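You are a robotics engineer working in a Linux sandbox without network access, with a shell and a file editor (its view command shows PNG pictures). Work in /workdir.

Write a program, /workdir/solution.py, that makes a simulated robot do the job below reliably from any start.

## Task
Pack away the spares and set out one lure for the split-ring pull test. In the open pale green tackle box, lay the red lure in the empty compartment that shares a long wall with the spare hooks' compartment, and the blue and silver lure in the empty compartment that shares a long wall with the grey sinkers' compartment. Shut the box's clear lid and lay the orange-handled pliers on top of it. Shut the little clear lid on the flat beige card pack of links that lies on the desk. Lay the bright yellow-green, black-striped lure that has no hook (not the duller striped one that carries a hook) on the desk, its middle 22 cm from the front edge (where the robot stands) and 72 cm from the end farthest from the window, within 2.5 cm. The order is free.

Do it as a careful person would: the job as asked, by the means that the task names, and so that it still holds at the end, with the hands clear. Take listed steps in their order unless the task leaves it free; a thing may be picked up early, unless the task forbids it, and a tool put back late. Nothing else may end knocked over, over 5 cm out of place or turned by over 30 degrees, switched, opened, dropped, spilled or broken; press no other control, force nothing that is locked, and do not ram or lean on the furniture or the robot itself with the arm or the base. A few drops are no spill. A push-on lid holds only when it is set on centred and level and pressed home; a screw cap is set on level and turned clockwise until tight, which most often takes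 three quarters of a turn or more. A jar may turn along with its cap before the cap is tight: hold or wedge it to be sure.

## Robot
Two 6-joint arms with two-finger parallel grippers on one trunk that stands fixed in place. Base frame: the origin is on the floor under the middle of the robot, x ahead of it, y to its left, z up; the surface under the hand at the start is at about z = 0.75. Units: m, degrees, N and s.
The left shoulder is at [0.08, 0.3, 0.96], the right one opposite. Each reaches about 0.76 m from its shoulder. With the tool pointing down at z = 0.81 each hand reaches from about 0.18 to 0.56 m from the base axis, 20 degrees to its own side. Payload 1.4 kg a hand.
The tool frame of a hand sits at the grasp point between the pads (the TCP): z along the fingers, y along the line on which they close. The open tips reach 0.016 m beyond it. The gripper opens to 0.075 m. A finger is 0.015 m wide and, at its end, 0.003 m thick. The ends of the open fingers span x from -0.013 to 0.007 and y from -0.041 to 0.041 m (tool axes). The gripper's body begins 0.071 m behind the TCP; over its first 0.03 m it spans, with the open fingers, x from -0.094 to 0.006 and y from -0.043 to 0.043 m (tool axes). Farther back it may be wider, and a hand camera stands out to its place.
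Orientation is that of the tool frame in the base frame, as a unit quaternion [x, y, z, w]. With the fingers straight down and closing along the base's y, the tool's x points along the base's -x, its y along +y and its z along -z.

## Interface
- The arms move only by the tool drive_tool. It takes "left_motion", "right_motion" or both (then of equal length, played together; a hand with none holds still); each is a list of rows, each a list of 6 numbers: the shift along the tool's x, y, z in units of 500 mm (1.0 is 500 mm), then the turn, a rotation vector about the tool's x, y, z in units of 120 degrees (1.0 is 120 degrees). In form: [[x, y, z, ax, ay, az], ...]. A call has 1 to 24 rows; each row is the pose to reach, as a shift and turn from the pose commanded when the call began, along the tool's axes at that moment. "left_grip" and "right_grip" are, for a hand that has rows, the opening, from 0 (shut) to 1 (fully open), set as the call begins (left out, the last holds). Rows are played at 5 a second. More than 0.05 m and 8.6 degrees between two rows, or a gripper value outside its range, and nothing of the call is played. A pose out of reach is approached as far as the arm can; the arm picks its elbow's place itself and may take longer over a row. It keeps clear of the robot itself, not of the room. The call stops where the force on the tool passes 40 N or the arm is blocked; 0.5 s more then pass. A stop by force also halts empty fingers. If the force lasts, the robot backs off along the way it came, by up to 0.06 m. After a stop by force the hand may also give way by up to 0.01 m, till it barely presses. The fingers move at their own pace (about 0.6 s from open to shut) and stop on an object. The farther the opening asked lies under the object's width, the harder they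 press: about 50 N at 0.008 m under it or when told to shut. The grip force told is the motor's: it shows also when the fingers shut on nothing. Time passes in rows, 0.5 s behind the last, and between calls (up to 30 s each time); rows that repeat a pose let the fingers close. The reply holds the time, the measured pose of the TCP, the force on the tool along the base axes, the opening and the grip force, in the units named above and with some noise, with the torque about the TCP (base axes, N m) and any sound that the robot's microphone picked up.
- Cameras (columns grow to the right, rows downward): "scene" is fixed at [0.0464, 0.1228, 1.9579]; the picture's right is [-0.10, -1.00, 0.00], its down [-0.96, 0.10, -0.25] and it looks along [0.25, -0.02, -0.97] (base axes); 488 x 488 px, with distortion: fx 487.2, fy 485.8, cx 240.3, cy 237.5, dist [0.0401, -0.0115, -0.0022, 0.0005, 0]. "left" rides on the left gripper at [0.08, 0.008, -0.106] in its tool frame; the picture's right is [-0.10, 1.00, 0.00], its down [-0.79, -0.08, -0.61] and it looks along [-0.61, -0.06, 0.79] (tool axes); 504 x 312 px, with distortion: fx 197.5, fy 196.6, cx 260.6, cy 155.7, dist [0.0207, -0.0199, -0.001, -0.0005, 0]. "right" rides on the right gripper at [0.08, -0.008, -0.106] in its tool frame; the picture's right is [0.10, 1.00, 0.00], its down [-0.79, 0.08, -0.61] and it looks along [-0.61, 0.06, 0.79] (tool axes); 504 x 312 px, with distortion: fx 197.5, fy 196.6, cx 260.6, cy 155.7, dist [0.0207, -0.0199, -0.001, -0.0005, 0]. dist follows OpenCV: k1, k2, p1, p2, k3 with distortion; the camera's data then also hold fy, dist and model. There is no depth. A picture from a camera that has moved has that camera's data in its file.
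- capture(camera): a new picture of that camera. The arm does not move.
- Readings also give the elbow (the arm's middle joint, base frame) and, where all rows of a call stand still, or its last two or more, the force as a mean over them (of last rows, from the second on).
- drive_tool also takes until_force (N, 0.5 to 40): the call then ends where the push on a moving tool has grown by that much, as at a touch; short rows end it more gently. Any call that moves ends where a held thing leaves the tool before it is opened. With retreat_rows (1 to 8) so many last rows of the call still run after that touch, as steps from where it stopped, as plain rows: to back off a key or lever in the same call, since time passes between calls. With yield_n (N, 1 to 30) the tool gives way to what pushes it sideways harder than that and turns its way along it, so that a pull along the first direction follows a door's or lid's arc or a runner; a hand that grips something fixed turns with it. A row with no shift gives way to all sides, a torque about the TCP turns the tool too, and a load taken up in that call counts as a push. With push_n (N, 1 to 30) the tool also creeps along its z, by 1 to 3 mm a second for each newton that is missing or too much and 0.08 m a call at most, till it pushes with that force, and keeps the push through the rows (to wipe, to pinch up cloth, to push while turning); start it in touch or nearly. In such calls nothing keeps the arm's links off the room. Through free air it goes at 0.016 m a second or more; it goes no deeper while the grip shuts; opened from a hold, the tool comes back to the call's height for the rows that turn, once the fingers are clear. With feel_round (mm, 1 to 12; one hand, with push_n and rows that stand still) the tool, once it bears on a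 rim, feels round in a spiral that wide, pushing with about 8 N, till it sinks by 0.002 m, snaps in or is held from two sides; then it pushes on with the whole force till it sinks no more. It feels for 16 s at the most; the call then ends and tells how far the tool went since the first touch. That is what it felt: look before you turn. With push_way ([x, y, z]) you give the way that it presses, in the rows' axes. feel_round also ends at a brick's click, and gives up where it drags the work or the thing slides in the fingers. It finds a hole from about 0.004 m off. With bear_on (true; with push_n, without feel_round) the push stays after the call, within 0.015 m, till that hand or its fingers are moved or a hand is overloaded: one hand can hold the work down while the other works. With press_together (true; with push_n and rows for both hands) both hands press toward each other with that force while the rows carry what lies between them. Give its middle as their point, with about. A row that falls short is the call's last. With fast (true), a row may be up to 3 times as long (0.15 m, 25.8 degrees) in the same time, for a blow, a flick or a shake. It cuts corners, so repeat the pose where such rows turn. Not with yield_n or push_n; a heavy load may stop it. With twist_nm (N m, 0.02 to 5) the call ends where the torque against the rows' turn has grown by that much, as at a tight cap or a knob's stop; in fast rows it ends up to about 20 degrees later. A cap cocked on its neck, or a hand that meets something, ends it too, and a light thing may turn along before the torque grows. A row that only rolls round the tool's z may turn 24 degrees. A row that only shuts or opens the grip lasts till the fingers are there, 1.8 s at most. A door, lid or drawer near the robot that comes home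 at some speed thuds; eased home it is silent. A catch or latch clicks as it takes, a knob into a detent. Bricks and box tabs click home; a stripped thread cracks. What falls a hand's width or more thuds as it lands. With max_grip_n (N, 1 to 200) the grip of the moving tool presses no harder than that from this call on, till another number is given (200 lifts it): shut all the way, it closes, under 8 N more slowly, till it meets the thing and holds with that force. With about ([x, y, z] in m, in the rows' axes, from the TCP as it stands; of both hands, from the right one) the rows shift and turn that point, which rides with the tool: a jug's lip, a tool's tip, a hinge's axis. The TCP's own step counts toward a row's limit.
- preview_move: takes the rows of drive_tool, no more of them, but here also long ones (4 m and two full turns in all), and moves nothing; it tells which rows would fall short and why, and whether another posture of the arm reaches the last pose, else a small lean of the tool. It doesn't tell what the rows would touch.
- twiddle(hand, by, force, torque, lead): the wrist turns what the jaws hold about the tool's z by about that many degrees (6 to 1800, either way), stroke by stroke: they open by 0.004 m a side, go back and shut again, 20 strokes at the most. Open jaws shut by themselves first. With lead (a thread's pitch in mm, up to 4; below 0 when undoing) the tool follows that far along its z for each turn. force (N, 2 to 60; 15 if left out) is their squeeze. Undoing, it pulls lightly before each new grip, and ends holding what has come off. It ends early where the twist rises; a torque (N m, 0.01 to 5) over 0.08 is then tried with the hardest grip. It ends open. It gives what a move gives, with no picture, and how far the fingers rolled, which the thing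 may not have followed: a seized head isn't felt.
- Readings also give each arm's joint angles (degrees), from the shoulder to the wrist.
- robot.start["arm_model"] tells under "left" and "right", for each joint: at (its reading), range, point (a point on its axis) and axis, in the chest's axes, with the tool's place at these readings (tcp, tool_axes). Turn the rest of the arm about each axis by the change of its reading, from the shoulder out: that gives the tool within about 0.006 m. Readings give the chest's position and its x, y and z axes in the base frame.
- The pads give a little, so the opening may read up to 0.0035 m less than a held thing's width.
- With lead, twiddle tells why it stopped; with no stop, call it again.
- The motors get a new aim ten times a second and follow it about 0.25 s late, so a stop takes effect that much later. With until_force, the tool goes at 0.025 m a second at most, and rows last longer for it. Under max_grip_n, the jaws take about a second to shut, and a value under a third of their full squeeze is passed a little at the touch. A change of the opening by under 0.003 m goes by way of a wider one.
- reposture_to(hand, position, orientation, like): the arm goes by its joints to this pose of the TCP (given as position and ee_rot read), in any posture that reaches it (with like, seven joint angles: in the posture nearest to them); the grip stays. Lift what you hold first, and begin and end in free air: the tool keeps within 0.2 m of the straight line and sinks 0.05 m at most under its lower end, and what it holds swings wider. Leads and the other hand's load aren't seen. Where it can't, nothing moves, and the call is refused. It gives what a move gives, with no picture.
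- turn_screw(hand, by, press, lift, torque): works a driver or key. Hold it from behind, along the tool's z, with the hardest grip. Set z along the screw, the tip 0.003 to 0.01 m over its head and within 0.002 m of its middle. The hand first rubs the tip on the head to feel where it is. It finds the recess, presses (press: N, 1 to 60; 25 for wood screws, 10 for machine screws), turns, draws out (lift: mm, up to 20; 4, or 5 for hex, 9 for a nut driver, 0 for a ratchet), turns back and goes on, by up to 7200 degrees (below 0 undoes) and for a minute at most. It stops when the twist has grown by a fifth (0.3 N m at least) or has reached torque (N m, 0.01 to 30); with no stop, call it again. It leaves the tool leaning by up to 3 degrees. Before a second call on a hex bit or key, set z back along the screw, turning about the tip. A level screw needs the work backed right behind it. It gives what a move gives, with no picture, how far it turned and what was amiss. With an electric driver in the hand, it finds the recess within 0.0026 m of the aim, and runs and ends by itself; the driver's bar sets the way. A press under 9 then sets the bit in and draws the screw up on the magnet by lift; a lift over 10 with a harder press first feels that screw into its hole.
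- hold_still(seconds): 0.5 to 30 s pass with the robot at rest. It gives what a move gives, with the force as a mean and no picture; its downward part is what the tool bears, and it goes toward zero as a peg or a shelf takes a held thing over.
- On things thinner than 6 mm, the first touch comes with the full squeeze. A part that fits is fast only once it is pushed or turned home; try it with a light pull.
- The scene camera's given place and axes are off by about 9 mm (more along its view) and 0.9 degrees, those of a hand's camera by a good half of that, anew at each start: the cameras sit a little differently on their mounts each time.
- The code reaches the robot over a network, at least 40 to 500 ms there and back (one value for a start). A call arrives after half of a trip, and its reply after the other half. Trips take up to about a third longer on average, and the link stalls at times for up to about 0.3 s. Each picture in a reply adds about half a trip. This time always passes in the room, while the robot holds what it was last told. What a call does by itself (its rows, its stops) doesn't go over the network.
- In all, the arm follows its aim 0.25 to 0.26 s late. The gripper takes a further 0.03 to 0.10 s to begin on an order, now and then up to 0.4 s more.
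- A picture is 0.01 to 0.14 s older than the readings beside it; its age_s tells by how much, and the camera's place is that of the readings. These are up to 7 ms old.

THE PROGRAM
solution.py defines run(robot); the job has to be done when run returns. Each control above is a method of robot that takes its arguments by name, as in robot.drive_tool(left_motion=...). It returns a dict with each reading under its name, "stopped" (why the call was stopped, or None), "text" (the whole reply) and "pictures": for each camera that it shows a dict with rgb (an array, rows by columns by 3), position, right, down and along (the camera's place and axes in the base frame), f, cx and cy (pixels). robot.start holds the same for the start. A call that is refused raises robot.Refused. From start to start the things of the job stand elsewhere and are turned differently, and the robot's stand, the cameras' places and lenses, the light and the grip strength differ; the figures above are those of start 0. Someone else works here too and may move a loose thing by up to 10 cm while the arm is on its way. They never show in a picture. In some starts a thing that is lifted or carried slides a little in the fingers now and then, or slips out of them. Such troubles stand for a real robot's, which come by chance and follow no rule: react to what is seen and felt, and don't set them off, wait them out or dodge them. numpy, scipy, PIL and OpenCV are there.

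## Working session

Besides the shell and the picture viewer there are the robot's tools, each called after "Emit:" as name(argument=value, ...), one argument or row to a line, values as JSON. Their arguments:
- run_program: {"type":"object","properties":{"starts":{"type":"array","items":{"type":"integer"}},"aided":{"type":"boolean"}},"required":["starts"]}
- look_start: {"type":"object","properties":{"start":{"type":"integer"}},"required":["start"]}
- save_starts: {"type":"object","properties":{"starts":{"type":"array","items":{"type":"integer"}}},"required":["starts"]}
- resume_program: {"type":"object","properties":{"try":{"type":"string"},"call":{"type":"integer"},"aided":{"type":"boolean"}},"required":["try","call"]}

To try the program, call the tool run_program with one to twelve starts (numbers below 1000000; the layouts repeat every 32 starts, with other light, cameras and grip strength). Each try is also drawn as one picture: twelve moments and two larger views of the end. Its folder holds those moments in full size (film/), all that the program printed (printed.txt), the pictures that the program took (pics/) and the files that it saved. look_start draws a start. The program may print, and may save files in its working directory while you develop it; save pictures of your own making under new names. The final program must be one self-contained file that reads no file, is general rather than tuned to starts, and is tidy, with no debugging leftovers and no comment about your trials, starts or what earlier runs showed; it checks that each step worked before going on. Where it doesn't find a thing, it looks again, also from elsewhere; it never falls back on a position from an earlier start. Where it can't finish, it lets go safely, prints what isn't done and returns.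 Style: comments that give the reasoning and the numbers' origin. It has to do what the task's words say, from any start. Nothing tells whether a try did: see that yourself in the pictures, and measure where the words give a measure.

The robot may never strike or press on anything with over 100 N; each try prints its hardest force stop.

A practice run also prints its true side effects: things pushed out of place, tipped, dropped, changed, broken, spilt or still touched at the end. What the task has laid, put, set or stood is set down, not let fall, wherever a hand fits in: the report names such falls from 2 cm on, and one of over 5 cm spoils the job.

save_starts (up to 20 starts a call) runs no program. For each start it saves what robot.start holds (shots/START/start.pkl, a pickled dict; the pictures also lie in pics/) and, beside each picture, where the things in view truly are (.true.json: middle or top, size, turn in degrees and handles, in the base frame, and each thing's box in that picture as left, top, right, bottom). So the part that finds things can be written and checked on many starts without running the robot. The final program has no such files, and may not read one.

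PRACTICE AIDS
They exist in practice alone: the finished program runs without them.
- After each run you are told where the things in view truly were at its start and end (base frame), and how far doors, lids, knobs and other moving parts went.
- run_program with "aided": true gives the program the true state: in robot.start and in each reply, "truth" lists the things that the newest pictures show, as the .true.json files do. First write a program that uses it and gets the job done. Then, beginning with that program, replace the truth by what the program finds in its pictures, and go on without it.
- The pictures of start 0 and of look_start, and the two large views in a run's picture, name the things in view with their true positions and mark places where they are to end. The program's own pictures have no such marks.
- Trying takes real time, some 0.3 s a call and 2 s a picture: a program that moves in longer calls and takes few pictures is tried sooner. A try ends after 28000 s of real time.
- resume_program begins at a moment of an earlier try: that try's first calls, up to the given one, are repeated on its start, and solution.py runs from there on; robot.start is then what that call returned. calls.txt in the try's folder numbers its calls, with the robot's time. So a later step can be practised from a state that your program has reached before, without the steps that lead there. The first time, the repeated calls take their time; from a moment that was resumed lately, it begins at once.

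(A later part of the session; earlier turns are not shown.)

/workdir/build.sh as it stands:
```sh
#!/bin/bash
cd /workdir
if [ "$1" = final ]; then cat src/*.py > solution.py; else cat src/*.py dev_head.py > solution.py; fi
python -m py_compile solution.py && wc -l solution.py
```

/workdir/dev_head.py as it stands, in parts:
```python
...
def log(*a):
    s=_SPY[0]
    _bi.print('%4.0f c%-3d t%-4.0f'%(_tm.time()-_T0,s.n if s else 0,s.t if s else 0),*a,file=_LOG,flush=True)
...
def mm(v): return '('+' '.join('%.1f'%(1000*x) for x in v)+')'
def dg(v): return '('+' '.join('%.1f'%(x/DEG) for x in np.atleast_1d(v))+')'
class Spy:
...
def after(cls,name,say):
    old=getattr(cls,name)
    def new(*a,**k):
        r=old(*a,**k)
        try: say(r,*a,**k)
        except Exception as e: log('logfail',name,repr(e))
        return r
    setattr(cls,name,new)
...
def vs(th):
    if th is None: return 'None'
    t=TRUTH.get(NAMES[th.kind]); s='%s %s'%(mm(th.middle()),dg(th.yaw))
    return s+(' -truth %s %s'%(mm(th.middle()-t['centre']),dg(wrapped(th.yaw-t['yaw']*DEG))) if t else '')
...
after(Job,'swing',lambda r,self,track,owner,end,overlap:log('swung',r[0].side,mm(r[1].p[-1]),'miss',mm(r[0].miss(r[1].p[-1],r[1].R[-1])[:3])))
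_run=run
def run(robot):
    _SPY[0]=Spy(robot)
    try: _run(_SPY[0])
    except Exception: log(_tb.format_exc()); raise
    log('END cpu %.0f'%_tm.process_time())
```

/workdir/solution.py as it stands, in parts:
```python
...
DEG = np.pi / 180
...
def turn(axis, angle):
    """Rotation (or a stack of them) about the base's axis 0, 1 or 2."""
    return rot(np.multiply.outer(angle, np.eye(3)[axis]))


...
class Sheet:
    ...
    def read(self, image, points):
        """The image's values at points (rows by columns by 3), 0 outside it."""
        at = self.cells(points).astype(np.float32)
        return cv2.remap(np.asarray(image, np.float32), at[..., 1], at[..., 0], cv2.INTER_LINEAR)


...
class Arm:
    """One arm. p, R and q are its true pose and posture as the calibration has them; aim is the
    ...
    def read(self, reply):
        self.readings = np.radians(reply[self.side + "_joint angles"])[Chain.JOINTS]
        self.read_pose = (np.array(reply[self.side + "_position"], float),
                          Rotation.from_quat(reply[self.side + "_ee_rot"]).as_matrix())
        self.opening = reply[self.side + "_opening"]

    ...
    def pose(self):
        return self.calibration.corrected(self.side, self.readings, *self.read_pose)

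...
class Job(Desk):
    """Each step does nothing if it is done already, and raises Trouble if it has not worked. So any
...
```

```bash
cd /workdir && cat src/50_planning.py src/55_grasps.py
```

```text
# ---------------------------------------------------------------------------------------------
# Room to move
# ---------------------------------------------------------------------------------------------

def finger_corners(opening, side, z):
    """The corners of a finger's cross-sections at z (tool frame). The task gives the fingers' ends;
    the taper is as the hand cameras show it."""
    z = np.asarray(z, float)
    back = np.interp(-z, [-TIP_Z, 0.0, 0.042, 0.06], [-0.008, -0.016, -0.057, -0.07])
    thick = np.interp(-z, [-TIP_Z, 0.012, 0.056], [0.003, 0.007, 0.025])
    return np.array([np.stack([x + 0 * z, side * (opening / 2 + t + 0 * z), z], -1)
                     for t in (thick, 0) for x in (0.007, back)])


def hand_spheres(opening, spacing):
    """The hand as spheres (x, y, z, radius) in the tool's frame: fingers, rail, motors, camera."""
    spheres = []
    for side in (-1, 1):
        front, back = finger_corners(opening, side, np.arange(TIP_Z, -0.072, -spacing))[:2]
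        spheres += [(*point, 0.0) for point in np.vstack([front, back, (front + back) / 2])]
    spheres += [(x, y, -0.086, 0.016) for x in np.linspace(-0.082, -0.006, 4)
                for y in np.linspace(-0.032, 0.032, 4)]
    spheres += [(-0.044, 0, z, 0.032) for z in (-0.12, -0.15, -0.18, -0.21)]
    spheres += [(x, 0, -0.108, 0.01) for x in np.linspace(-0.005, 0.055, 4)]
    return np.array(spheres + [(0.083, 0, -0.108, 0.019)])


def arm_spheres(chain, q, on_hand):
    """Centres and radii of the spheres on the hand, the wrist and the forearm in postures q."""
    p, R, points, axes = chain.forward(q)
    centres = [p[..., None, :] + on_hand[:, :3] @ transposed(R)]
    # The wrist's middle motor, 64 mm thick, stands out 0.1 m from the hand's axis, away from the
    # shoulder. It is level with the top of the open lid when the fingers are down in the box.
    crossing = p + R @ [-0.044, 0, -0.167]
    out = axes[..., 4, :] * np.sign(chain.axes[4, 0])
    frame = np.stack([out, axes[..., 3, :], np.cross(out, axes[..., 3, :])], -2)
    motor = np.array([(along, 0.022 * np.cos(a), 0.022 * np.sin(a))
                      for along in (0.05, 0.07, 0.092) for a in np.arange(8) * np.pi / 4])
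    centres.append(crossing[..., None, :] + motor @ frame)
    share = np.linspace(0, 0.6, 4)[:, None]
    centres.append(points[..., 3:4, :] * (1 - share) + points[..., 2:3, :] * share)
    radii = np.r_[on_hand[:, 3], np.full(len(motor), 0.013), np.full(len(share), 0.04)]
    return np.concatenate(centres, -2).astype(np.float32), radii.astype(np.float32)


class Block:
    """A cuboid in the way, with a cuboid hollow in it (a Block too) if one is given."""

    def __init__(self, centre, axes, size, hollow=None):
        self.centre, self.axes = np.float32(centre), np.float32(axes)
        self.half, self.hollow = np.float32(size) / 2, hollow

    def distance(self, points):
        x, y, z = np.moveaxis(np.abs((points - self.centre) @ self.axes) - self.half, -1, 0)
        outside = np.sqrt(np.maximum(x, 0) ** 2 + np.maximum(y, 0) ** 2 + np.maximum(z, 0) ** 2)
        own = outside + np.minimum(np.maximum(np.maximum(x, y), z), 0)
        return own if self.hollow is None else np.maximum(own, -self.hollow.distance(points))


def clearance(chain, q, on_hand, blocks, floor=DESK_Z):
    """The least gap between the arm and the blocks or the floor level. Towards the wrist a few
    millimetres are taken off, as the hand's tilt is less sure than its fingertips' place."""
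    centres, radii = arm_spheres(chain, q, on_hand)
    gaps = centres[..., 2] - np.float32(floor)
    for block in blocks:
        gaps = np.minimum(gaps, block.distance(centres))
    return np.min(gaps - radii - np.float32(0.004) * (radii > 0.009), -1)


def short_of(gap, wanted):
    """A cost: 0 with the wanted gap or more, 1 with none, and rising further from there."""
    lack = np.clip(1 - gap / wanted, 0, None)
    return np.where(lack < 1, lack ** 2, 2 * lack - 1)


def find_route(chain, start, end, on_hand, blocks, floor, margin, keep_low):
    """Postures from start to end that keep the margin from the blocks, or as much of it as the
    two ends have. The route is a straight line in joint space, bent by two Bezier handles."""
    t = np.linspace(0, 1, 36)[:, None]
    bends = np.hstack([3 * t * (1 - t) ** 2, 3 * t ** 2 * (1 - t)])
    # Swing; shoulder and elbow, each with the wrist keeping the hand's pitch; the pitch itself.
    ways = np.array([[1, 0, 0, 0, 0, 0], [0, 1, 0, -1, 0, 0], [0, 0, 1, -1, 0, 0], [0, 0, 0, 1, 0, 0]])
    low, high = (f([start, end, limit], 0) for f, limit in ((np.min, chain.low), (np.max, chain.high)))
    at_ends = clearance(chain, np.array([start, end]), on_hand, blocks, floor)

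    def postures(handles):
        return np.clip(start + t * (end - start) + bends @ handles.reshape(-1, 2, 4) @ ways, low, high)

    def judge(handles):
        q = postures(handles)
        p = chain.forward(q)[0]
        way = np.cumsum(np.linalg.norm(np.diff(p, axis=1, prepend=p[:, :1]), axis=-1), 1)
        wanted = np.minimum(margin, np.minimum(at_ends[0] + 0.15 * way,
                                               at_ends[1] + 0.15 * (way[:, -1:] - way)) - 0.002)
        lack = np.maximum(wanted - clearance(chain, q, on_hand, blocks, floor), 0)
        # The trunk and the arms' beam fill the room behind x = 0.12.
        lack += np.maximum(min(0.2, p[0, 0, 0], p[0, -1, 0]) - 0.03 - p[..., 0], 0)
        effort = way[:, -1] + 0.1 * np.abs(np.diff(q, axis=1)).sum((1, 2))
        height = 5 * p[..., 2].mean(1) if keep_low else 0
        return lack.max(1), effort + height + 40 * lack.max(1) + 100 * lack.mean(1)

    handles = np.zeros(8)
    if judge(handles)[0][0] > 0:
        limit = np.tile([0.7, 1.0, 1.2, 0.7], 2)
        lifts = np.outer([0, 0.15, 0.3, 0.5, 0.8], [0, -0.7, -0.3, -0.2] * 2)
        for count, rounds in ((50, 10), (150, 16)):
            handles = search(lambda h: judge(h)[1], -limit, limit, count, rounds, [lifts, handles])[0]
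            if judge(handles)[0][0] < 0.003:
                break
        if judge(handles)[0][0] > 0.6 * margin:
            raise Trouble("no free route for the hand")
    return postures(handles)[0]


# ---------------------------------------------------------------------------------------------
# Choosing how to take a thing and how to lay it down
# ---------------------------------------------------------------------------------------------

HOVER = 0.055    # above the work: clears the box's 36 mm walls, and the camera sees between the fingers
RELEASE = 0.007  # the jaws open this much wider than a thing to let go of it in a narrow place
LOW_FLOOR = DESK_Z - 0.03  # for clearance where the fingertips are meant to touch the desk


class Site(Placed):
    """A place to lay a thing: the point for its middle on the surface, the way its length should
    run, and by how much the point (along and across) and the way may be missed."""

    def __init__(self, point, yaw, shift, swing, blocks):
        super().__init__(point, yaw)
        self.shift, self.swing, self.blocks = shift, swing, blocks


class Stroke:
    """A straight way down to the work pose (p, R) from the hover, HOVER higher along rise; or a
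    stack of them."""

    def __init__(self, chain, p, R, slant):
        self.p, self.R = p, R
        rise = UP - np.asarray(slant)[..., None] * (UP + R[..., 2])
        self.rise = rise / rise[..., 2:]
        self.q, miss = chain.inverse(p, R)
        self.hover, hover_miss = chain.inverse(p + HOVER * self.rise, R, self.q)
        self.chain = chain
        self.reach_cost = (1000 * np.maximum(np.maximum(miss, hover_miss) - 0.0005, 0)
                           + 0.5 * (chain.strain(self.q) + chain.strain(self.hover)))

    def gap(self, on_hand, blocks):
        share = np.array([0, 0.3, 0.6, 1])[:, None]
        q = self.q[..., None, :] * (1 - share) + self.hover[..., None, :] * share
        return clearance(self.chain, q, on_hand, blocks, LOW_FLOOR).min(-1)


def lowest(R, spheres):
    """How far the lowest of these tool-frame spheres lies above the TCP."""
    return np.min(apply(spheres[..., :3], R[..., 2, :]) - spheres[..., 3], -1)


def finger_ends(opening):
    corners = np.vstack([finger_corners(opening, side, TIP_Z) for side in (-1, 1)])
    return np.c_[corners, np.zeros(8)]


def grasp_stroke(chain, thing, opening, way, pitch, roll, aside):
    """The jaws across the thing, their tips just down to the surface under it. A way below 0 takes
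    it the other way round."""
    R = tool_axes(thing.yaw + np.pi * (way < 0), pitch, roll)
    z = thing.centre[2] - thing.kind.thickness / 2 - lowest(R, finger_ends(opening))
    p = thing.at(thing.grip_x, aside) + R[..., 2] * ((z - thing.centre[2]) / R[..., 2, 2])[..., None]
    return Stroke(chain, p, R, np.ones_like(z))


class Hold:
    """A thing in a hand at (p, R), or a stack of such: its centre and axes in the tool's frame once
    the jaws have centred it, and their opening."""

    def __init__(self, thing, p, R, opening):
        self.kind, self.opening = thing.kind, opening
        self.centre = apply(transposed(R), thing.centre - p) * [1, 0, 1]
        along = apply(transposed(R), thing.axes[:, 0]) * [1, 0, 1]
        along /= np.linalg.norm(along, axis=-1, keepdims=True)
        across = np.sign(along[..., :1]) * [0, -1.0, 0]
        self.axes = np.stack([along, across, np.cross(along, across)], -1)

    def corners(self):
        outline = self.kind.outline()
        faces = [np.c_[outline, np.full(len(outline), side * self.kind.thickness / 3)] for side in (-1, 1)]
        return self.centre + np.vstack(faces) @ self.axes.T

    def spheres(self):
        own = self.kind.spheres()
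        moved = self.centre[..., None, :] + own[:, :3] @ transposed(self.axes)
        return np.concatenate([moved, np.broadcast_to(own[:, 3:], moved.shape[:-1] + (1,))], -1)


def laying_stroke(chain, hold, site, way, swing, pitch, roll, along, across, slant):
    """The held thing over the site, so low that it or a fingertip touches."""
    R = tool_axes(site.yaw + swing + np.pi * (way < 0), pitch, roll)
    middle = apply(R, hold.centre + hold.kind.middle * hold.axes[..., 0])
    p = site.at(along, across) - middle
    p[..., 2] = site.centre[2] - np.minimum(lowest(R, hold.spheres()), lowest(R, finger_ends(hold.opening)))
    return Stroke(chain, p, R, slant)


# The costs below are scaled alike: under 1 is easy, 4 means no room to spare, and each millimetre
# out of reach adds 1.
EASY, DOABLE, HOPELESS = 1.0, 3.5, 8.0


def grasp_cost(stroke, opening, blocks, pitch, roll):
    # A roll leaves one fingertip higher than the other on a thing only 11 mm thick.
    return (stroke.reach_cost + 4 * short_of(stroke.gap(hand_spheres(opening, 0.008), blocks), 0.008)
            + 0.3 * (pitch / (25 * DEG)) ** 2 + 0.5 * (roll / (7 * DEG)) ** 2)


def laying_cost(stroke, hold, site, swing, pitch, roll, along, across):
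    gap = stroke.gap(hand_spheres(hold.opening + RELEASE, 0.005), site.blocks)
    spheres = hold.spheres()
    for height in (0.0, 0.02):
        centres = (stroke.p + height * stroke.rise)[..., None, :] + spheres[..., :3] @ transposed(stroke.R)
        for block in site.blocks:
            gap = np.minimum(gap, np.min(block.distance(centres) - spheres[..., 3], -1))
    # What is let go at a slope drops by that slope times half its length or width.
    slopes = np.abs(stroke.R @ hold.axes)[..., 2, :]
    drop = slopes[..., 0] * hold.kind.length / 2 + slopes[..., 1] * hold.kind.width / 2
    return (stroke.reach_cost + 4 * short_of(gap, 0.007) + 0.5 * (drop / 0.006) ** 2
            + 0.2 * (pitch / (25 * DEG)) ** 2 + 0.2 * (swing / site.swing) ** 2
            + 0.1 * ((along / site.shift[0]) ** 2 + (across / site.shift[1]) ** 2))


PITCH_RANGE = -20 * DEG, 30 * DEG  # beyond these the camera or the gripper's body nears the desk


def laying_bounds(site):
    high = np.array([1, site.swing, PITCH_RANGE[1], 25 * DEG, *site.shift, 1])
    return np.r_[-high[:2], PITCH_RANGE[0], -high[3:6], 0], high


def plan_grasp(chain, thing, blocks, site):
    """The grasp that serves best both for taking the thing and for laying it on the site with the
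    same arm: (cost, grasp_stroke's last five arguments). Where room is short, the jaws open just
    wide enough to pass a lure's eyelets, and may come down a little aside."""
    kind = thing.kind

    def plan(opening, aside):
        def cost(choices):
            grasp, laying = choices.T[:4], choices.T[4:]
            stroke = grasp_stroke(chain, thing, opening, *grasp)
            hold = Hold(thing, stroke.p, stroke.R, kind.width)
            return (grasp_cost(stroke, opening, blocks, *grasp[1:3]) + 0.3 * (grasp[3] / 0.004) ** 2
                    + laying_cost(laying_stroke(chain, hold, site, *laying), hold, site, *laying[1:6]))

        low, high = laying_bounds(site)
        best, least = search(cost, [-1, PITCH_RANGE[0], -10 * DEG, -aside, *low],
                             [1, PITCH_RANGE[1], 10 * DEG, aside, *high], 150, 10)
        return least, (opening, *best[:4])

    wide = plan(kind.opening, 0.0)
    around = thing.at(0, np.array([-0.5, 0.5]) * kind.opening)
    if wide[0] < EASY or min(block.distance(around).min() for block in blocks) > 0.015:
        return wide
    cost, grasp = plan(kind.width + 0.014, 0.004)
    return min(wide, (cost + 0.7, grasp))


def plan_laying(chain, hold, site):
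    """How to lay the held thing on the site: (cost, laying_stroke's last seven arguments)."""
    def cost(choices):
        return laying_cost(laying_stroke(chain, hold, site, *choices.T), hold, site, *choices.T[1:6])

    return search(cost, *laying_bounds(site), 150, 12)[::-1]


class Push:
    """A shut fingertip's way along a lid's arc to the angle end, or a stack of such ways. It starts
    STANDOFF away from the lid. The hand's tilt changes evenly from its first to its last."""

    STANDOFF, STEPS = 0.018, 9

    def __init__(self, chain, lid, end, overlap, choices):
        yaw, pitch, roll, last_pitch, last_roll, aside = np.asarray(choices).T[..., None]
        share = np.linspace(0, 1, self.STEPS - 1)[[0, *range(self.STEPS - 1)]]
        self.angles = lid.angle + share * (end - lid.angle)
        side = np.sign(lid.angle - end)  # from outside to shut it, from inside to open it
        away = side * lid.frame(self.angles)[..., 2]
        self.R = tool_axes(yaw, pitch + share * (last_pitch - pitch), roll + share * (last_roll - roll))
        # Of the finger's points that are not beyond the lid's edge, the nearest is to touch the lid.
        radius = lid.length - overlap[0] - share * (overlap[1] - overlap[0])
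        p = lid.point(self.angles, radius, aside) - TIP_Z * self.R[..., 2]
        finger = np.vstack([finger_corners(0.0, s, np.arange(TIP_Z, -0.06, -0.006))[:2] for s in (-1, 1)])
        points = (p - lid.hinge)[..., None, :] + finger.reshape(-1, 3) @ transposed(self.R)
        _, inward, above = np.moveaxis(points @ lid.frame(self.angles), -1, 0)
        gap = np.min(np.where(-inward < lid.length + 0.002, side * above, 1), -1)
        self.p = p + away * (0.002 - gap + self.STANDOFF * (np.arange(self.STEPS) == 0))[..., None]
        self.q, self.miss = chain.inverse(self.p, self.R)


def plan_push(chain, lid, end, overlap, blocks):
    """The best Push of this lid for one arm: (cost, Push)."""
    hand = hand_spheres(0.0, 0.008)
    upper_hand = hand[hand[:, 2] < -0.045]

    def cost(choices):
        push = Push(chain, lid, end, overlap, choices)
        gap = clearance(chain, push.q[:, 0], hand, [lid.block(), *blocks]) + 0.002
        for step in (1, 3, 5, 8):
            moved = [lid.block(push.angles[step]), *blocks]
            gap = np.minimum(gap, clearance(chain, push.q[:, step], upper_hand, moved))
        return (1000 * np.maximum(push.miss.max(1) - 0.0005, 0) + 0.5 * chain.strain(push.q).max(1)
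                + 4 * short_of(gap, 0.012) + 10 * (np.abs(np.diff(push.q, axis=1)).max((1, 2)) > 0.7)
                + np.sum((choices[:, 1:] / [70 * DEG, 50 * DEG, 35 * DEG, 25 * DEG, 0.4 * lid.width]) ** 2, 1))

    high = [np.pi, 55 * DEG, 35 * DEG, PITCH_RANGE[1], 25 * DEG, 0.25 * lid.width]
    low = [-np.pi, PITCH_RANGE[0], -35 * DEG, PITCH_RANGE[0], -25 * DEG, -0.25 * lid.width]
    best, least = search(cost, low, high, 80, 8)
    return least, Push(chain, lid, end, overlap, best)


def plan_look(chain, now, points, height, on_hand, blocks, tried):
    """A posture that shows the points from about this height, as nearly from above as the arm can
    and not from the camera places tried before: (cost, posture)."""
    camera = np.array([0.08, 0.0, -0.106])  # in the tool's frame, from the task
    middle = points.mean(0)

    def solve(choices):
        yaw, pitch, roll, ahead, aside, rise = choices.T
        R = tool_axes(yaw, pitch, roll)
        ray = apply(R, np.stack([-np.tan(ahead), np.tan(aside), np.ones_like(ahead)], -1))
        at = middle + ray * ((height + rise) / np.minimum(ray[:, 2], -0.1))[:, None]
        return (*chain.inverse(at - apply(R, camera), R), at, R)

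    def cost(choices):
        q, miss, at, R = solve(choices)
        # The picture starts at the tool's z and spans 50 degrees a side; the fingers fill its
        # middle from 30 degrees on.
        x, y, z = np.moveaxis((points - at[:, None]) @ R, -1, 0)
        ahead, aside = np.arctan2(-x, z), np.abs(np.arctan2(y, np.hypot(x, z)))
        hidden = np.max([5 * DEG - ahead, aside - 42 * DEG,
                         ahead - 28 * DEG - 1.5 * np.maximum(aside - 22 * DEG, 0), 0 * ahead], 0)
        slant = np.arctan2(np.hypot(*(at - middle).T[:2]), at[:, 2] - middle[2])
        repeats = sum(3 * short_of(np.linalg.norm(at - place, axis=1), 0.12) for place in tried)
        gap = clearance(chain, q, on_hand, blocks, DESK_Z + 0.02)
        return (1000 * np.maximum(miss - 0.0005, 0) + 0.5 * chain.strain(q) + 6 * short_of(gap, 0.035)
                + hidden.mean(1) / (3 * DEG) + (slant / (25 * DEG)) ** 2 + repeats
                + 0.03 * np.sum((q - now) ** 2, 1)
                + np.sum((choices[:, [1, 2, 5]] / [60 * DEG, 40 * DEG, 0.08]) ** 2, 1))

    best, least = search(cost, [-np.pi, -30 * DEG, -25 * DEG, 10 * DEG, -30 * DEG, -0.03],
                         [np.pi, 35 * DEG, 25 * DEG, 30 * DEG, 30 * DEG, 0.1], 120, 8)
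    return least, solve(best[None])[0][0]
```

```bash
cd /workdir && rm -rf src_old && python - <<'EOF'
s=open('dev_head.py').read()
s=s.replace("_run=run\n","""def _laid(r,self,arm):
    k=[k for k in self.things][-1]; self.dev_laid=self.things[k]; log('  laid',k.name,vs(self.things[k]))
after(Job,'let_go',_laid)
FAULTS=False
_RNG=[None]; _ARMED={}
_take=Job.take
def _take2(self,arm,kind,grasp):
    r=_take(self,arm,kind,grasp)
    if r and FAULTS and kind not in _ARMED:
        g=_RNG[0]; _ARMED[kind]=f=g.choice(['slip','slip','slide','slide','none'])
        if f=='slide':
            d=np.array([g.uniform(-0.012,0.012),0,g.uniform(-0.006,0)]); a=g.uniform(-10,10)*DEG
            arm.hold.centre=arm.hold.centre+d; arm.hold.axes=turn(1,a)@arm.hold.axes; log('FAULT slide',mm(d),dg(a))
    return r
Job.take=_take2
_follow=Arm.follow
def _follow2(self,postures,speed,*a,**k):
    if self.hold is not None and _ARMED.get(self.hold.kind)=='slip' and len(postures)>30:
        _ARMED[self.hold.kind]='done'; n=int(_RNG[0].uniform(0.1,1)*len(postures))
        _follow(self,postures[:n],speed); log('FAULT slip at',n,mm(self.pose[0]))
        self.robot.drive_tool(**{self.side+'_motion':[[0]*6]*3,self.side+'_grip':min(1,(self.opening+0.02)/0.075)})
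        self.robot.drive_tool(**{self.side+'_motion':[[0]*6]*5,self.side+'_grip':0})
        postures=postures[n-1:n+1]
    return _follow(self,postures,speed,*a,**k)
Arm.follow=_follow2
_run=run
""")
s=s.replace("    _SPY[0]=Spy(robot)\n","    _SPY[0]=Spy(robot); _RNG[0]=np.random.default_rng(int(abs(robot.start['pictures']['scene']['position'][0])*1e6))\n")
open('dev_head.py','w').write(s)
EOF
./build.sh && sed -i 's/^FAULTS=False/FAULTS=True/' solution.py && grep -n "^FAULTS" solution.py
```

```text
2156 solution.py
2129:FAULTS=True
```

Emit:
run_program(
  starts=[13,15,16,17],
  aided=true,
)

```text
start 13: the program ran to its end; ended at 441 s after 143 calls; force stops 0; side effects: none; picture: runs/013_start13/film.png
truly, at the start (base frame, m): red lure middle [0.292, 0.021, 0.756], turned 51.0 degrees; back left tackle box compartment top [0.405, -0.13, 0.753], turned -82.0 degrees; blue lure middle [0.345, -0.407, 0.756], turned 38.0 degrees; back right tackle box compartment top [0.418, -0.227, 0.753], turned -82.0 degrees; tackle box lid middle [0.456, -0.172, 0.858], turned to 95.0 degrees (shut 0.0, open 115.0); link pack lid middle [0.41, 0.247, 0.782], turned to 100.0 degrees (shut 0.0, open 170.0); pliers middle [0.475, 0.11, 0.758], turned 165.0 degrees; tackle box middle [0.377, -0.183, 0.768], turned -82.0 degrees; lime lure middle [0.336, 0.129, 0.756], turned -90.0 degrees; desk front top [0.385, 0.02, 0.75], turned -90.0 degrees; link pack catch middle [0.41, 0.247, 0.801], turned to -0.0 degrees (shut 0.0, open 30.0); large sinker middle [0.34, -0.261, 0.765], turned -82.0 degrees; small link pack middle [0.4, 0.25, 0.754], turned -90.0 degrees; middle sinker middle [0.36, -0.236, 0.764], turned -82.0 degrees; small sinker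 middle [0.337, -0.214, 0.762], turned -82.0 degrees; treble hook middle [0.345, -0.152, 0.76], turned -102.0 degrees
truly, at the end (base frame, m): red lure middle [0.414, -0.126, 0.759], turned -84.0 degrees; back left tackle box compartment top [0.405, -0.13, 0.753], turned -82.0 degrees; blue lure middle [0.428, -0.233, 0.759], turned -75.0 degrees; back right tackle box compartment top [0.42, -0.227, 0.753], turned -82.0 degrees; tackle box lid middle [0.378, -0.183, 0.788], turned to -0.0 degrees (shut 0.0, open 115.0); link pack lid middle [0.446, 0.246, 0.76], turned to -0.0 degrees (shut 0.0, open 170.0); pliers middle [0.382, -0.169, 0.797], turned 82.0 degrees; tackle box middle [0.378, -0.183, 0.768], turned -82.0 degrees; lime lure middle [0.469, 0.114, 0.756], turned -89.0 degrees; desk front top [0.385, 0.02, 0.75], turned -90.0 degrees; small link pack middle [0.41, 0.251, 0.754], turned -93.0 degrees
truly, parts that move: tackle box lid turns from 0 (shut) to 115 (open) degrees: 95 at the start, -0 to 115 on the way, -0 at the end; link pack lid turns from 0 (shut) to 170 (open) degrees: 100 at the start, -0 to 100 on the way, -0 at the end; link pack catch turns from 0 (shut) to 30 (open) degrees: -0 at the start, -0 to -0 on the way, -0 at the end; tackle box catch turns from 0 (shut) to 30 (open) degrees: -0 at the start, -0 to -0 on the way, -0 at the end; scale hook turns from -100 (shut) to 100 (open) degrees: -0.1 at the start, -0.1 to -0.1 on the way, -0.1 at the end; battery lid turns from 0 (shut) to 120 (open) degrees: -0 at the start, -0 to -0 on the way, -0 at the end; scale power button slides from 0 (shut) to 2 (open) mm: -0 at the start, -0 to -0 on the way, -0 at the end; scale unit button slides from 0 (shut) to 2 (open) mm: -0 at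 the start, -0 to -0 on the way, -0 at the end
Trouble: the red lure slipped out of the fingers.

start 15: the program ran to its end; ended at 428 s after 160 calls; force stops 0; side effects: none; picture: runs/013_start15/film.png
truly, at the start (base frame, m): red lure middle [0.417, 0.041, 0.756], turned 33.0 degrees; back left tackle box compartment top [0.523, -0.13, 0.753], turned -94.0 degrees; blue lure middle [0.426, -0.361, 0.756], turned -164.0 degrees; back right tackle box compartment top [0.517, -0.228, 0.753], turned -94.0 degrees; tackle box lid middle [0.564, -0.182, 0.858], turned to 95.0 degrees (shut 0.0, open 115.0); link pack lid middle [0.51, 0.247, 0.782], turned to 100.0 degrees (shut 0.0, open 170.0); pliers middle [0.553, 0.081, 0.758], turned -68.0 degrees; tackle box middle [0.485, -0.177, 0.768], turned -94.0 degrees; lime lure middle [0.443, 0.153, 0.756], turned -90.0 degrees; desk front top [0.485, 0.02, 0.75], turned -90.0 degrees; large sinker middle [0.433, -0.246, 0.765], turned -94.0 degrees; middle sinker middle [0.458, -0.225, 0.764], turned -94.0 degrees; small sinker middle [0.439, -0.199, 0.762], turned -94.0 degrees; small link pack middle [0.5, 0.25, 0.754], turned -90.0 degrees; tackle box catch middle [0.562, -0.182, 0.931], turned to -0.0 degrees (shut 0.0, open 30.0); treble hook middle [0.46, -0.14, 0.76], turned -114.0 degrees
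truly, at the end (base frame, m): red lure middle [0.526, -0.116, 0.759], turned 90.0 degrees; back left tackle box compartment top [0.522, -0.13, 0.753], turned -93.0 degrees; blue lure middle [0.522, -0.223, 0.759], turned 94.0 degrees; back right tackle box compartment top [0.517, -0.228, 0.753], turned -93.0 degrees; tackle box lid middle [0.485, -0.177, 0.788], turned to -0.0 degrees (shut 0.0, open 115.0); link pack lid middle [0.542, 0.247, 0.76], turned to -0.0 degrees (shut 0.0, open 170.0); pliers middle [0.483, -0.166, 0.797], turned -91.0 degrees; tackle box middle [0.484, -0.177, 0.768], turned -93.0 degrees; lime lure middle [0.571, 0.118, 0.756], turned -31.0 degrees; desk front top [0.485, 0.02, 0.75], turned -90.0 degrees
truly, parts that move: tackle box lid turns from 0 (shut) to 115 (open) degrees: 95 at the start, -0 to 115 on the way, -0 at the end; link pack lid turns from 0 (shut) to 170 (open) degrees: 100 at the start, -0 to 100 on the way, -0 at the end; tackle box catch turns from 0 (shut) to 30 (open) degrees: -0 at the start, -0 to -0 on the way, -0 at the end; scale hook turns from -100 (shut) to 100 (open) degrees: -0.1 at the start, -0.1 to -0.1 on the way, -0.1 at the end; battery lid turns from 0 (shut) to 120 (open) degrees: -0 at the start, -0 to -0 on the way, -0 at the end; scale unit button slides from 0 (shut) to 2 (open) mm: -0 at the start, -0 to -0 on the way, -0 at the end; scale power button slides from 0 (shut) to 2 (open) mm: -0 at the start, -0 to -0 on the way, -0 at the end; scale zero button slides from 0 (shut) to 2 (open) mm: -0 at the start, -0 to -0 on the way, -0 at the end
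Trouble: the blue and silver lure slipped out of the fingers.
Trouble: the yellow-green lure slipped out of the fingers.

start 16: the program ran to its end; ended at 437 s after 136 calls; force stops 0; side effects: tackle box was pushed out of place; picture: runs/013_start16/film.png
truly, at the start (base frame, m): red lure middle [0.36, 0.0, 0.756], turned -69.0 degrees; back left tackle box compartment top [0.484, -0.131, 0.753], turned -90.0 degrees; blue lure middle [0.402, -0.385, 0.756], turned 94.0 degrees; back right tackle box compartment top [0.484, -0.229, 0.753], turned -90.0 degrees; tackle box lid middle [0.528, -0.18, 0.858], turned to 95.0 degrees (shut 0.0, open 115.0); link pack lid middle [0.46, 0.247, 0.782], turned to 100.0 degrees (shut 0.0, open 170.0); pliers middle [0.534, 0.025, 0.758], turned -112.0 degrees; tackle box middle [0.449, -0.18, 0.768], turned -90.0 degrees; lime lure middle [0.373, 0.15, 0.756], turned -90.0 degrees; desk front top [0.435, 0.02, 0.75], turned -90.0 degrees; large sinker middle [0.402, -0.252, 0.765], turned -90.0 degrees; middle sinker middle [0.425, -0.23, 0.764], turned -90.0 degrees; small link pack middle [0.45, 0.25, 0.754], turned -90.0 degrees; small sinker middle [0.405, -0.205, 0.762], turned -90.0 degrees; tackle box catch middle [0.526, -0.18, 0.931], turned to -0.0 degrees (shut 0.0, open 30.0); treble hook middle [0.421, -0.145, 0.76], turned -110.0 degrees
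truly, at the end (base frame, m): red lure middle [0.49, -0.193, 0.759], turned 82.0 degrees; blue lure middle [0.48, -0.295, 0.759], turned -77.0 degrees; back right tackle box compartment top [0.47, -0.291, 0.753], turned -98.0 degrees; tackle box lid middle [0.443, -0.237, 0.788], turned to -0.0 degrees (shut 0.0, open 115.0); link pack lid middle [0.494, 0.246, 0.76], turned to -0.0 degrees (shut 0.0, open 170.0); pliers middle [0.442, -0.184, 0.797], turned -97.0 degrees; tackle box middle [0.442, -0.237, 0.768], turned -98.0 degrees; lime lure middle [0.522, 0.117, 0.756], turned 90.0 degrees; desk front top [0.435, 0.02, 0.75], turned -90.0 degrees; laptop charger middle [0.375, 0.84, 0.8], turned -90.0 degrees; large sinker middle [0.386, -0.302, 0.765], turned -98.0 degrees
truly, parts that move: tackle box lid turns from 0 (shut) to 115 (open) degrees: 95 at the start, -0 to 115 on the way, -0 at the end; link pack lid turns from 0 (shut) to 170 (open) degrees: 100 at the start, -0 to 100 on the way, -0 at the end; tackle box catch turns from 0 (shut) to 30 (open) degrees: -0 at the start, -0 to 4.8 on the way, -0 at the end; scale hook turns from -100 (shut) to 100 (open) degrees: -0.1 at the start, -0.1 to -0.1 on the way, -0.1 at the end; battery lid turns from 0 (shut) to 120 (open) degrees: -0 at the start, -0 to -0 on the way, -0 at the end; scale unit button slides from 0 (shut) to 2 (open) mm: -0 at the start, -0 to -0 on the way, -0 at the end; scale zero button slides from 0 (shut) to 2 (open) mm: -0 at the start, -0 to -0 on the way, -0 at the end; battery lid catch turns from 0 (shut) to 30 (open) degrees: -0 at the start, -0 to -0 on the way, -0 at the end

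start 17: the program ran to its end; ended at 450 s after 156 calls; force stops 0; side effects: none; picture: runs/013_start17/film.png
truly, at the start (base frame, m): red lure middle [0.296, 0.011, 0.756], turned 48.0 degrees; back left tackle box compartment top [0.434, -0.131, 0.753], turned -90.0 degrees; blue lure middle [0.341, -0.445, 0.756], turned -16.0 degrees; back right tackle box compartment top [0.434, -0.229, 0.753], turned -90.0 degrees; tackle box lid middle [0.478, -0.18, 0.858], turned to 95.0 degrees (shut 0.0, open 115.0); link pack lid middle [0.41, 0.247, 0.782], turned to 100.0 degrees (shut 0.0, open 170.0); pliers middle [0.473, 0.105, 0.758], turned -115.0 degrees; tackle box middle [0.399, -0.18, 0.768], turned -90.0 degrees; lime lure middle [0.335, 0.153, 0.756], turned -90.0 degrees; desk front top [0.385, 0.02, 0.75], turned -90.0 degrees; link pack catch middle [0.41, 0.247, 0.801], turned to -0.0 degrees (shut 0.0, open 30.0); large sinker middle [0.352, -0.252, 0.765], turned -90.0 degrees; small link pack middle [0.4, 0.25, 0.754], turned -90.0 degrees; middle sinker middle [0.375, -0.23, 0.764], turned -90.0 degrees; tackle box catch middle [0.476, -0.18, 0.931], turned to -0.0 degrees (shut 0.0, open 30.0); small sinker middle [0.355, -0.205, 0.762], turned -90.0 degrees
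truly, at the end (base frame, m): red lure middle [0.447, -0.124, 0.759], turned 89.0 degrees; blue lure middle [0.443, -0.235, 0.759], turned -85.0 degrees; back right tackle box compartment top [0.435, -0.229, 0.753], turned -90.0 degrees; tackle box lid middle [0.4, -0.179, 0.788], turned to -0.0 degrees (shut 0.0, open 115.0); link pack lid middle [0.441, 0.246, 0.76], turned to -0.0 degrees (shut 0.0, open 170.0); pliers middle [0.396, -0.171, 0.797], turned -90.0 degrees; tackle box middle [0.4, -0.179, 0.768], turned -90.0 degrees; lime lure middle [0.466, 0.129, 0.756], turned 89.0 degrees; desk front top [0.385, 0.02, 0.75], turned -90.0 degrees; laptop charger middle [0.325, 0.84, 0.8], turned -90.0 degrees; large sinker middle [0.352, -0.251, 0.765], turned -90.0 degrees; lamp plug middle [0.325, 0.935, 0.786], turned -90.0 degrees
truly, parts that move: tackle box lid turns from 0 (shut) to 115 (open) degrees: 95 at the start, -0 to 115 on the way, -0 at the end; link pack lid turns from 0 (shut) to 170 (open) degrees: 100 at the start, -0 to 100 on the way, -0 at the end; link pack catch turns from 0 (shut) to 30 (open) degrees: -0 at the start, -0 to 3 on the way, -0 at the end; tackle box catch turns from 0 (shut) to 30 (open) degrees: -0 at the start, -0 to 5.7 on the way, -0 at the end; scale hook turns from -100 (shut) to 100 (open) degrees: -0.1 at the start, -0.1 to -0.1 on the way, -0.1 at the end; battery lid turns from 0 (shut) to 120 (open) degrees: -0 at the start, -0 to -0 on the way, -0 at the end; scale power button slides from 0 (shut) to 2 (open) mm: -0 at the start, -0 to -0 on the way, -0 at the end; scale ring turns from -100 (shut) to 100 (open) degrees: 15.1 at the start, 15.1 to 15.1 on the way, 15.1 at the end
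Trouble: the blue and silver lure slipped out of the fingers.
Trouble: the yellow-green lure slipped out of the fingers.
```

```bash
cd /workdir && grep -h FAULT runs/013_*/log.txt | cut -c1-80; awk '{ $1=""; print }' runs/013_start16/log.txt | sed -n '/pack_red/,/shut_pack/p' | grep -vE "pack \(|glance|jaws|spot (yel|pliers)" | sed -e 's/ -truth/ T/; s/blue and silver lure/blue/' | cut -c1-140
```

```text
 209 c36  t112  FAULT slip at 28 (365.9 -60.8 823.4)
 458 c75  t239  FAULT slide (6.2 0.0 -1.3) (1.3)
 676 c106 t344  FAULT slide (-1.7 0.0 -3.8) (-5.3)
 833 c133 t418  FAULT slide (2.7 0.0 -5.5) (9.0)
 202 c40  t110  FAULT slide (9.9 0.0 -5.4) (8.7)
 300 c58  t155  FAULT slip at 8 (452.7 -330.3 819.1)
 579 c108 t291  FAULT slide (-8.1 0.0 -5.9) (-2.7)
 738 c136 t362  FAULT slip at 11 (457.9 150.8 825.6)
 215 c37  t124  FAULT slide (-3.1 0.0 -1.4) (6.2)
 361 c61  t200  FAULT slide (-0.6 0.0 -4.7) (4.3)
 591 c94  t316  FAULT slide (5.4 0.0 -5.9) (4.3)
 785 c125 t406  FAULT slide (-0.1 0.0 -2.7) (1.7)
 314 c58  t163  FAULT slip at 28 (406.9 -328.7 831.8)
 612 c103 t309  FAULT slide (5.7 0.0 -0.9) (7.9)
 766 c131 t382  FAULT slip at 17 (410.4 121.0 821.6)
 c28 t93 ===== pack_red_lure
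 c28 t93 best_grasp 0.78 ('right', '(52.0)', '0.1', '(-5.6 -1.0)', '(0.0)')
 c28 t93 best_grasp 0.78 ('right', '(52.0)', '0.1', '(-5.6 -1.0)', '(0.0)')
 c28 t93 plan_move red lure right None
 c29 t105 travel right (359.6 -3.2 822.2) miss (-3.4 -2.0 -5.6) (-0.8 0.3 0.2) o 51.9
 c30 t105 look right True (2.1 0.3 -1.9) (-0.6 0.1 -0.2) at (363.6 -1.7 827.6)
 c30 t105 spot red lure (356.5 -2.0 755.5) (289.7) T (-3.5 -2.0 -0.5) (-1.3) 0.91
 c31 t110 glide right (356.3 0.5 792.2) miss (-3.1 -1.3 -4.3) (-0.7 0.1 -0.0) F [-0.3, -0.9, 0.6] o 51.9
 c32 t110 look right True (1.1 -0.2 -1.1) (-0.4 0.1 -0.2) at (359.4 1.6 796.5)
 c32 t110 spot red lure (356.4 -2.5 755.5) (288.9) T (-3.6 -2.5 -0.5) (-2.1) 0.91
 c33 t114 glide right (355.5 1.3 777.2) miss (-0.3 0.5 -0.3) (0.2 0.0 -0.1) F [0.2, -1.0, 2.2] o 51.9
 c34 t116 glide right (355.0 2.2 767.2) miss (-0.6 -0.3 -3.2) (0.3 0.1 -0.1) F [0.6, -0.8, 4.0] o 51.9
 c37 t124 glide right (357.7 -2.5 822.2) miss (3.4 1.6 10.4) (1.0 -0.8 0.3) F [0.9, 1.5, -2.0] o 26.6
 c37 t124 take True opening 26.6 (-1.7 -0.0 14.3)
 c37 t124 FAULT slide (-3.1 0.0 -1.4) (6.2)
 c37 t124 plan_laying 1.26 -0.2 (-1.7 -3.2 -14.2) (-6.2 8.4) 0.3
 c39 t135 travel right (477.0 -141.2 828.2) miss (-1.2 -3.7 -4.4) (-0.6 -0.0 -0.0) o 26.6
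 c40 t135 look right True (1.5 -0.1 -0.1) (-0.1 0.0 0.5) at (478.3 -137.6 832.7)
 c40 t135 box ('(442.3 -186.6 750.0)', '(268.8)', '(95.0)', '0.81') T (-6.7 -6.6) (-1.2) 95.0
 c41 t139 glide right (479.2 -141.3 808.2) miss (-0.1 -1.7 -2.7) (-0.0 -0.1 -0.1) F [-1.4, -0.3, 1.6] o 26.6
 c42 t141 glide right (480.8 -141.8 788.2) miss (-0.6 -0.7 -0.5) (-0.0 0.1 0.2) F [-0.8, 0.0, 1.3] o 26.6
 c43 t143 glide right (482.0 -142.1 773.2) miss (0.4 0.5 -1.7) (-0.1 0.1 0.2) F [-2.9, -0.6, 1.8] o 26.6
 c43 t143 let_go opening 26.6 (481.6 -142.6 774.9) [-2.9, -0.6, 1.8]
 c45 t148 glide right (477.6 -140.9 828.2) miss (1.6 4.2 12.0) (0.9 -0.8 -0.1) F [0.7, -0.1, -2.7] o 35.9
 c45 t148 laid red lure (485.5 -132.7 762.2) (86.0) T (-8.5 -2.7 3.2) (-3.0)
 c46 t148 look right True (1.3 -1.8 -1.2) (-0.2 0.1 0.1) at (476.1 -145.3 815.9)
 c46 t148 spot red lure (486.3 -138.2 758.5) (86.5) T (-7.7 -8.2 -0.5) (-2.5) 0.92
 c46 t148 ===== pack_blue_lure
 c46 t148 best_grasp 2.22 ('right', '(52.0)', '-0.3', '(7.1 1.2)', '(0.0)')
 c46 t148 best_grasp 0.53 ('right', '(52.0)', '-0.2', '(19.1 0.1)', '(0.0)')
 c46 t148 plan_push 0.12
 c46 t148 plan_push 112.59
 c48 t163 travel right (496.8 -187.6 929.5) miss (2.0 0.4 11.3) (1.1 -0.9 0.2) o 0.0
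 c49 t163 look right True (-0.5 2.0 -0.6) (-0.1 -0.1 0.3) at (495.0 -187.6 918.3)
 c49 t163 box ('(445.7 -188.0 750.0)', '(268.4)', '(94.0)', '0.80') T (-5.3 -8.0) (-1.6) 94.5
 c50 t168 swung right (546.0 -190.6 923.3) miss (-0.9 -0.6 -5.6)
 c51 t171 glide right (496.8 -187.6 929.5) miss (-0.7 1.3 5.4) (0.1 -0.9 -0.3) F [6.2, 2.0, 1.4] o 0.0
 c51 t171 best_grasp 0.67 ('right', '(52.0)', '-0.5', '(17.8 0.6)', '(0.0)')
 c51 t171 plan_move blue right None
 c53 t181 travel right (389.3 -374.3 822.7) miss (-0.5 -0.5 1.8) (-0.4 -0.6 -0.7) o 52.4
 c54 t181 look right True (-0.2 2.0 0.8) (0.3 -0.2 0.2) at (389.6 -373.5 820.6)
 c54 t181 spot blue (388.9 -391.9 755.5) (92.6) T (-13.1 -6.9 -0.5) (-1.4) 0.98
 c55 t186 glide right (388.4 -387.0 792.7) miss (-3.6 -0.2 -5.7) (-0.2 1.0 0.3) F [0.0, 0.2, 2.1] o 52.4
 c56 t186 look right True (0.2 1.4 1.3) (0.1 -0.2 0.2) at (392.0 -386.7 798.5)
 c56 t186 spot blue (388.8 -392.5 755.5) (92.3) T (-13.2 -7.5 -0.5) (-1.7) 0.98
 c57 t190 glide right (388.6 -392.4 777.7) miss (-0.0 -1.3 0.7) (-0.1 0.0 0.0) F [-0.8, 1.1, 0.9] o 52.4
 c58 t192 glide right (388.8 -395.6 767.7) miss (-0.9 0.4 -0.9) (-0.1 0.1 0.0) F [0.0, 1.4, 1.4] o 52.4
 c61 t200 glide right (387.6 -378.0 822.7) miss (1.5 1.0 3.7) (0.0 -0.5 0.1) F [2.0, -0.4, -2.1] o 28.6
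 c61 t200 take True opening 28.6 (1.8 0.0 12.9)
 c61 t200 FAULT slide (-0.6 0.0 -4.7) (4.3)
 c61 t200 plan_laying 0.87 -0.5 (5.8 22.3 -11.8) (0.6 5.8) 0.4
 c63 t210 travel right (478.1 -243.4 828.6) miss (-1.6 3.9 -3.5) (0.7 0.6 0.8) o 28.6
 c64 t210 look right True (0.5 -2.8 0.5) (0.3 0.1 -0.0) at (479.4 -247.2 831.9)
 c64 t210 box ('(442.4 -192.0 750.0)', '(268.7)', '(109.0)', '0.83') T (-8.6 -12.0) (-1.3) 115.0
 c65 t214 glide right (476.6 -243.7 808.6) miss (-3.2 2.3 -6.2) (0.2 0.5 0.6) F [0.3, -1.0, 1.5] o 28.5
 c66 t216 glide right (478.0 -240.2 788.6) miss (-0.3 -0.4 0.7) (0.0 0.2 -0.3) F [-1.1, -0.4, 1.2] o 28.5
 c67 t218 glide right (479.1 -237.6 773.6) miss (-0.6 0.1 -1.0) (-0.0 0.1 -0.1) F [-0.5, -0.3, 2.0] o 28.5
 c67 t218 let_go opening 28.5 (479.6 -237.7 774.6) [-0.5, -0.3, 2.0]
 c69 t223 glide right (475.2 -247.2 828.6) miss (2.2 -0.2 7.7) (0.2 -0.8 -0.1) F [-0.1, 0.6, -3.2] o 37.4
 c69 t223 laid blue (481.7 -242.5 766.7) (-85.4) T (-15.3 -10.5 7.7) (-16.4)
 c70 t223 look right True (0.4 0.3 -0.7) (0.4 0.1 0.3) at (472.9 -247.0 821.1)
 c70 t223 spot blue (487.6 -239.0 758.5) (287.3) T (-9.4 -7.0 -0.5) (-3.7) 0.83
 c70 t223 ===== shut_box
 c71 t231 travel right (200.0 -580.0 1000.0) miss (-2.7 -0.5 5.1) (-0.7 0.0 -0.7) o 37.4
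 c72 t231 box ('(444.6 -188.1 750.0)', '(268.7)', '(115.0)', '0.86') T (-7.4 -8.1) (-1.3) 115.0
 c72 t231 spot red lure (486.8 -137.4 758.5) (87.1) T (-7.2 -7.4 -0.5) (-1.9) 0.85
 c72 t231 spot blue (487.4 -238.2 758.5) (287.0) T (-9.6 -6.2 -0.5) (-4.0) 0.92
 c73 t231 box ('(444.8 -187.8 750.0)', '(268.6)', '(115.0)', '0.87') T (-7.2 -7.8) (-1.4) 115.0
 c73 t231 spot red lure (487.0 -137.2 758.5) (87.9) T (-7.0 -7.2 -0.5) (-1.1) 0.85
 c73 t231 spot blue (487.4 -238.2 758.5) (286.7) T (-9.6 -6.2 -0.5) (-4.3) 0.93
 c73 t231 box ('(444.8 -187.8 750.0)', '(268.6)', '(115.0)', '0.87') T (-7.2 -7.8) (-1.4) 115.0
 c73 t231 plan_push 0.16
 c73 t231 plan_push 9.02
 c75 t253 travel right (611.3 -199.2 895.7) miss (-4.2 2.7 -8.9) (0.0 1.3 0.2) o 0.0
 c76 t253 look right True (-2.0 -1.5 0.4) (0.0 -0.1 -0.2) at (616.0 -202.7 905.1)
 c76 t253 box None
 c77 t253 box ('(445.9 -187.8 750.0)', '(268.7)', '(115.0)', '0.86') T (-6.1 -7.8) (-1.3) 115.0
 c79 t266 swung right (390.3 -192.4 805.2) miss (-2.4 1.9 -6.2)
 c80 t268 call drive_tool ['heard: thud']
 c80 t268 glide right (390.3 -192.4 791.2) miss (-1.3 1.9 -14.8) (0.2 -0.0 -0.1) F [1.0, 0.0, 8.6] o 0.0
 c81 t271 glide right (390.3 -192.4 845.2) miss (3.0 3.4 7.3) (0.6 -1.0 -0.1) F [0.1, -0.5, -2.0] o 0.0
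 c82 t275 travel right (200.0 -580.0 1000.0) miss (-1.9 1.5 1.2) (0.1 -0.4 0.1) o 0.0
 c83 t275 box ('(446.4 -188.5 750.0)', '(268.7)', '(0.0)', '0.85') T (-5.6 -8.5) (-1.3) -0.0
 c83 t275 box ('(446.5 -188.6 750.0)', '(268.7)', '(0.0)', '0.85') T (-5.5 -8.6) (-1.3) -0.0
 c83 t275 plan_look 0.77
 c84 t284 travel right (452.8 -169.6 916.1) miss (0.6 2.4 -3.3) (0.2 0.5 -0.0) o 0.0
 c85 t284 look right True (1.2 -0.8 0.7) (-0.0 0.1 -0.2) at (451.9 -172.1 919.3)
 c85 t284 box ('(446.5 -187.5 750.0)', '(268.4)', '(0.0)', '0.80') T (-5.5 -7.5) (-1.6) -0.0
 c85 t284 ===== lay_pliers
 c85 t284 best_grasp 0.43 ('right', '(75.0)', '-0.7', '(22.6 -1.3)', '(0.0)')
 c85 t284 plan_move pliers right None
 c86 t291 travel right (524.5 -13.0 823.4) miss (-2.4 -0.1 -5.7) (-0.3 0.2 0.7) o 75.0
 c87 t291 look right True (0.7 -1.8 -1.2) (-0.1 -0.0 -0.0) at (527.1 -13.1 828.7)
 c88 t298 glide right (530.7 0.1 793.4) miss (1.7 2.3 -1.5) (-0.1 -0.2 -0.4) F [-5.4, -3.7, 0.7] o 75.0
 c89 t298 look right True (0.1 -2.5 -0.8) (0.0 -0.1 -0.2) at (529.2 -2.4 794.7)
 c90 t306 glide right (532.7 3.2 778.4) miss (-0.7 -0.6 0.5) (-0.0 -0.1 -0.0) F [-5.9, -5.5, 0.6] o 75.0
 c91 t308 glide right (534.6 6.9 768.4) miss (0.2 -0.8 -2.0) (-0.2 0.0 -0.2) F [-4.0, -2.8, 0.7] o 75.0
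 c94 t316 glide right (524.1 -13.5 823.4) miss (7.7 0.1 21.9) (1.3 -2.0 0.3) F [7.2, 5.8, -2.9] o 48.1
 c94 t316 take True opening 48.1 (3.2 -0.0 12.0)
 c94 t316 FAULT slide (5.4 0.0 -5.9) (4.3)
 c94 t316 plan_laying 0.24 -0.9 (-0.2 27.0 -0.0) (1.3 -0.5) 0.7
 c95 t320 travel right (445.4 -207.3 862.7) miss (5.4 1.2 12.4) (1.4 -1.9 0.0) o 48.1
 c96 t320 look right True (-0.6 0.9 -0.2) (-0.0 0.1 0.1) at (439.9 -208.5 850.4)
 c96 t320 box ('(443.2 -191.7 750.0)', '(264.4)', '(0.0)', '0.38') T (1.2 45.3) (2.4) -0.0
 c96 t320 plan_laying 0.24 -0.9 (-0.4 27.0 0.0) (0.3 -0.1) 0.9
 c97 t324 travel right (440.7 -214.2 862.7) miss (3.0 1.1 7.2) (1.0 -1.4 -0.5) o 48.1
 c98 t324 look right True (0.4 0.8 -0.3) (0.1 0.2 0.2) at (437.6 -215.2 855.5)
 c98 t324 box ('(442.1 -199.7 750.0)', '(263.6)', '(0.0)', '0.43') T (0.1 37.3) (1.6) -0.0
 c98 t324 plan_laying 0.24 -0.2 (-0.6 27.0 -0.0) (0.3 0.1) 0.4
 c99 t329 travel right (441.3 -207.6 862.7) miss (1.4 4.1 5.7) (0.6 -0.8 0.3) o 48.1
 c100 t329 look right True (0.1 -1.6 -0.4) (0.1 0.2 -0.1) at (439.8 -211.7 856.9)
 c100 t329 box ('(442.7 -199.6 750.0)', '(261.6)', '(0.0)', '0.44') T (0.7 37.4) (-0.4) -0.0
 c101 t333 glide right (442.1 -204.1 842.7) miss (-1.1 1.4 -4.2) (0.1 0.3 0.1) F [-1.3, -0.6, -0.2] o 48.1
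 c102 t336 glide right (442.7 -200.7 822.7) miss (-0.3 0.3 -1.4) (-0.1 0.6 0.1) F [0.0, -0.2, 1.0] o 48.1
 c103 t338 glide right (443.1 -198.1 807.7) miss (2.1 0.5 -1.9) (-0.1 -0.6 -0.1) F [-0.9, -1.7, 1.3] o 48.1
 c103 t338 let_go opening 48.1 (441.0 -198.6 809.6) [-0.9, -1.7, 1.3]
 c105 t342 glide right (441.6 -207.5 862.7) miss (0.2 -2.5 1.5) (-0.4 0.0 0.1) F [0.6, -0.3, -1.6] o 57.4
 c105 t342 laid pliers (440.6 -200.4 800.3) (-98.9) T (-1.4 -16.4 3.3) (-1.9)
 c106 t342 look right True (0.5 1.0 -0.3) (0.2 0.1 0.3) at (441.4 -205.0 861.2)
 c106 t342 ===== shut_pack
```

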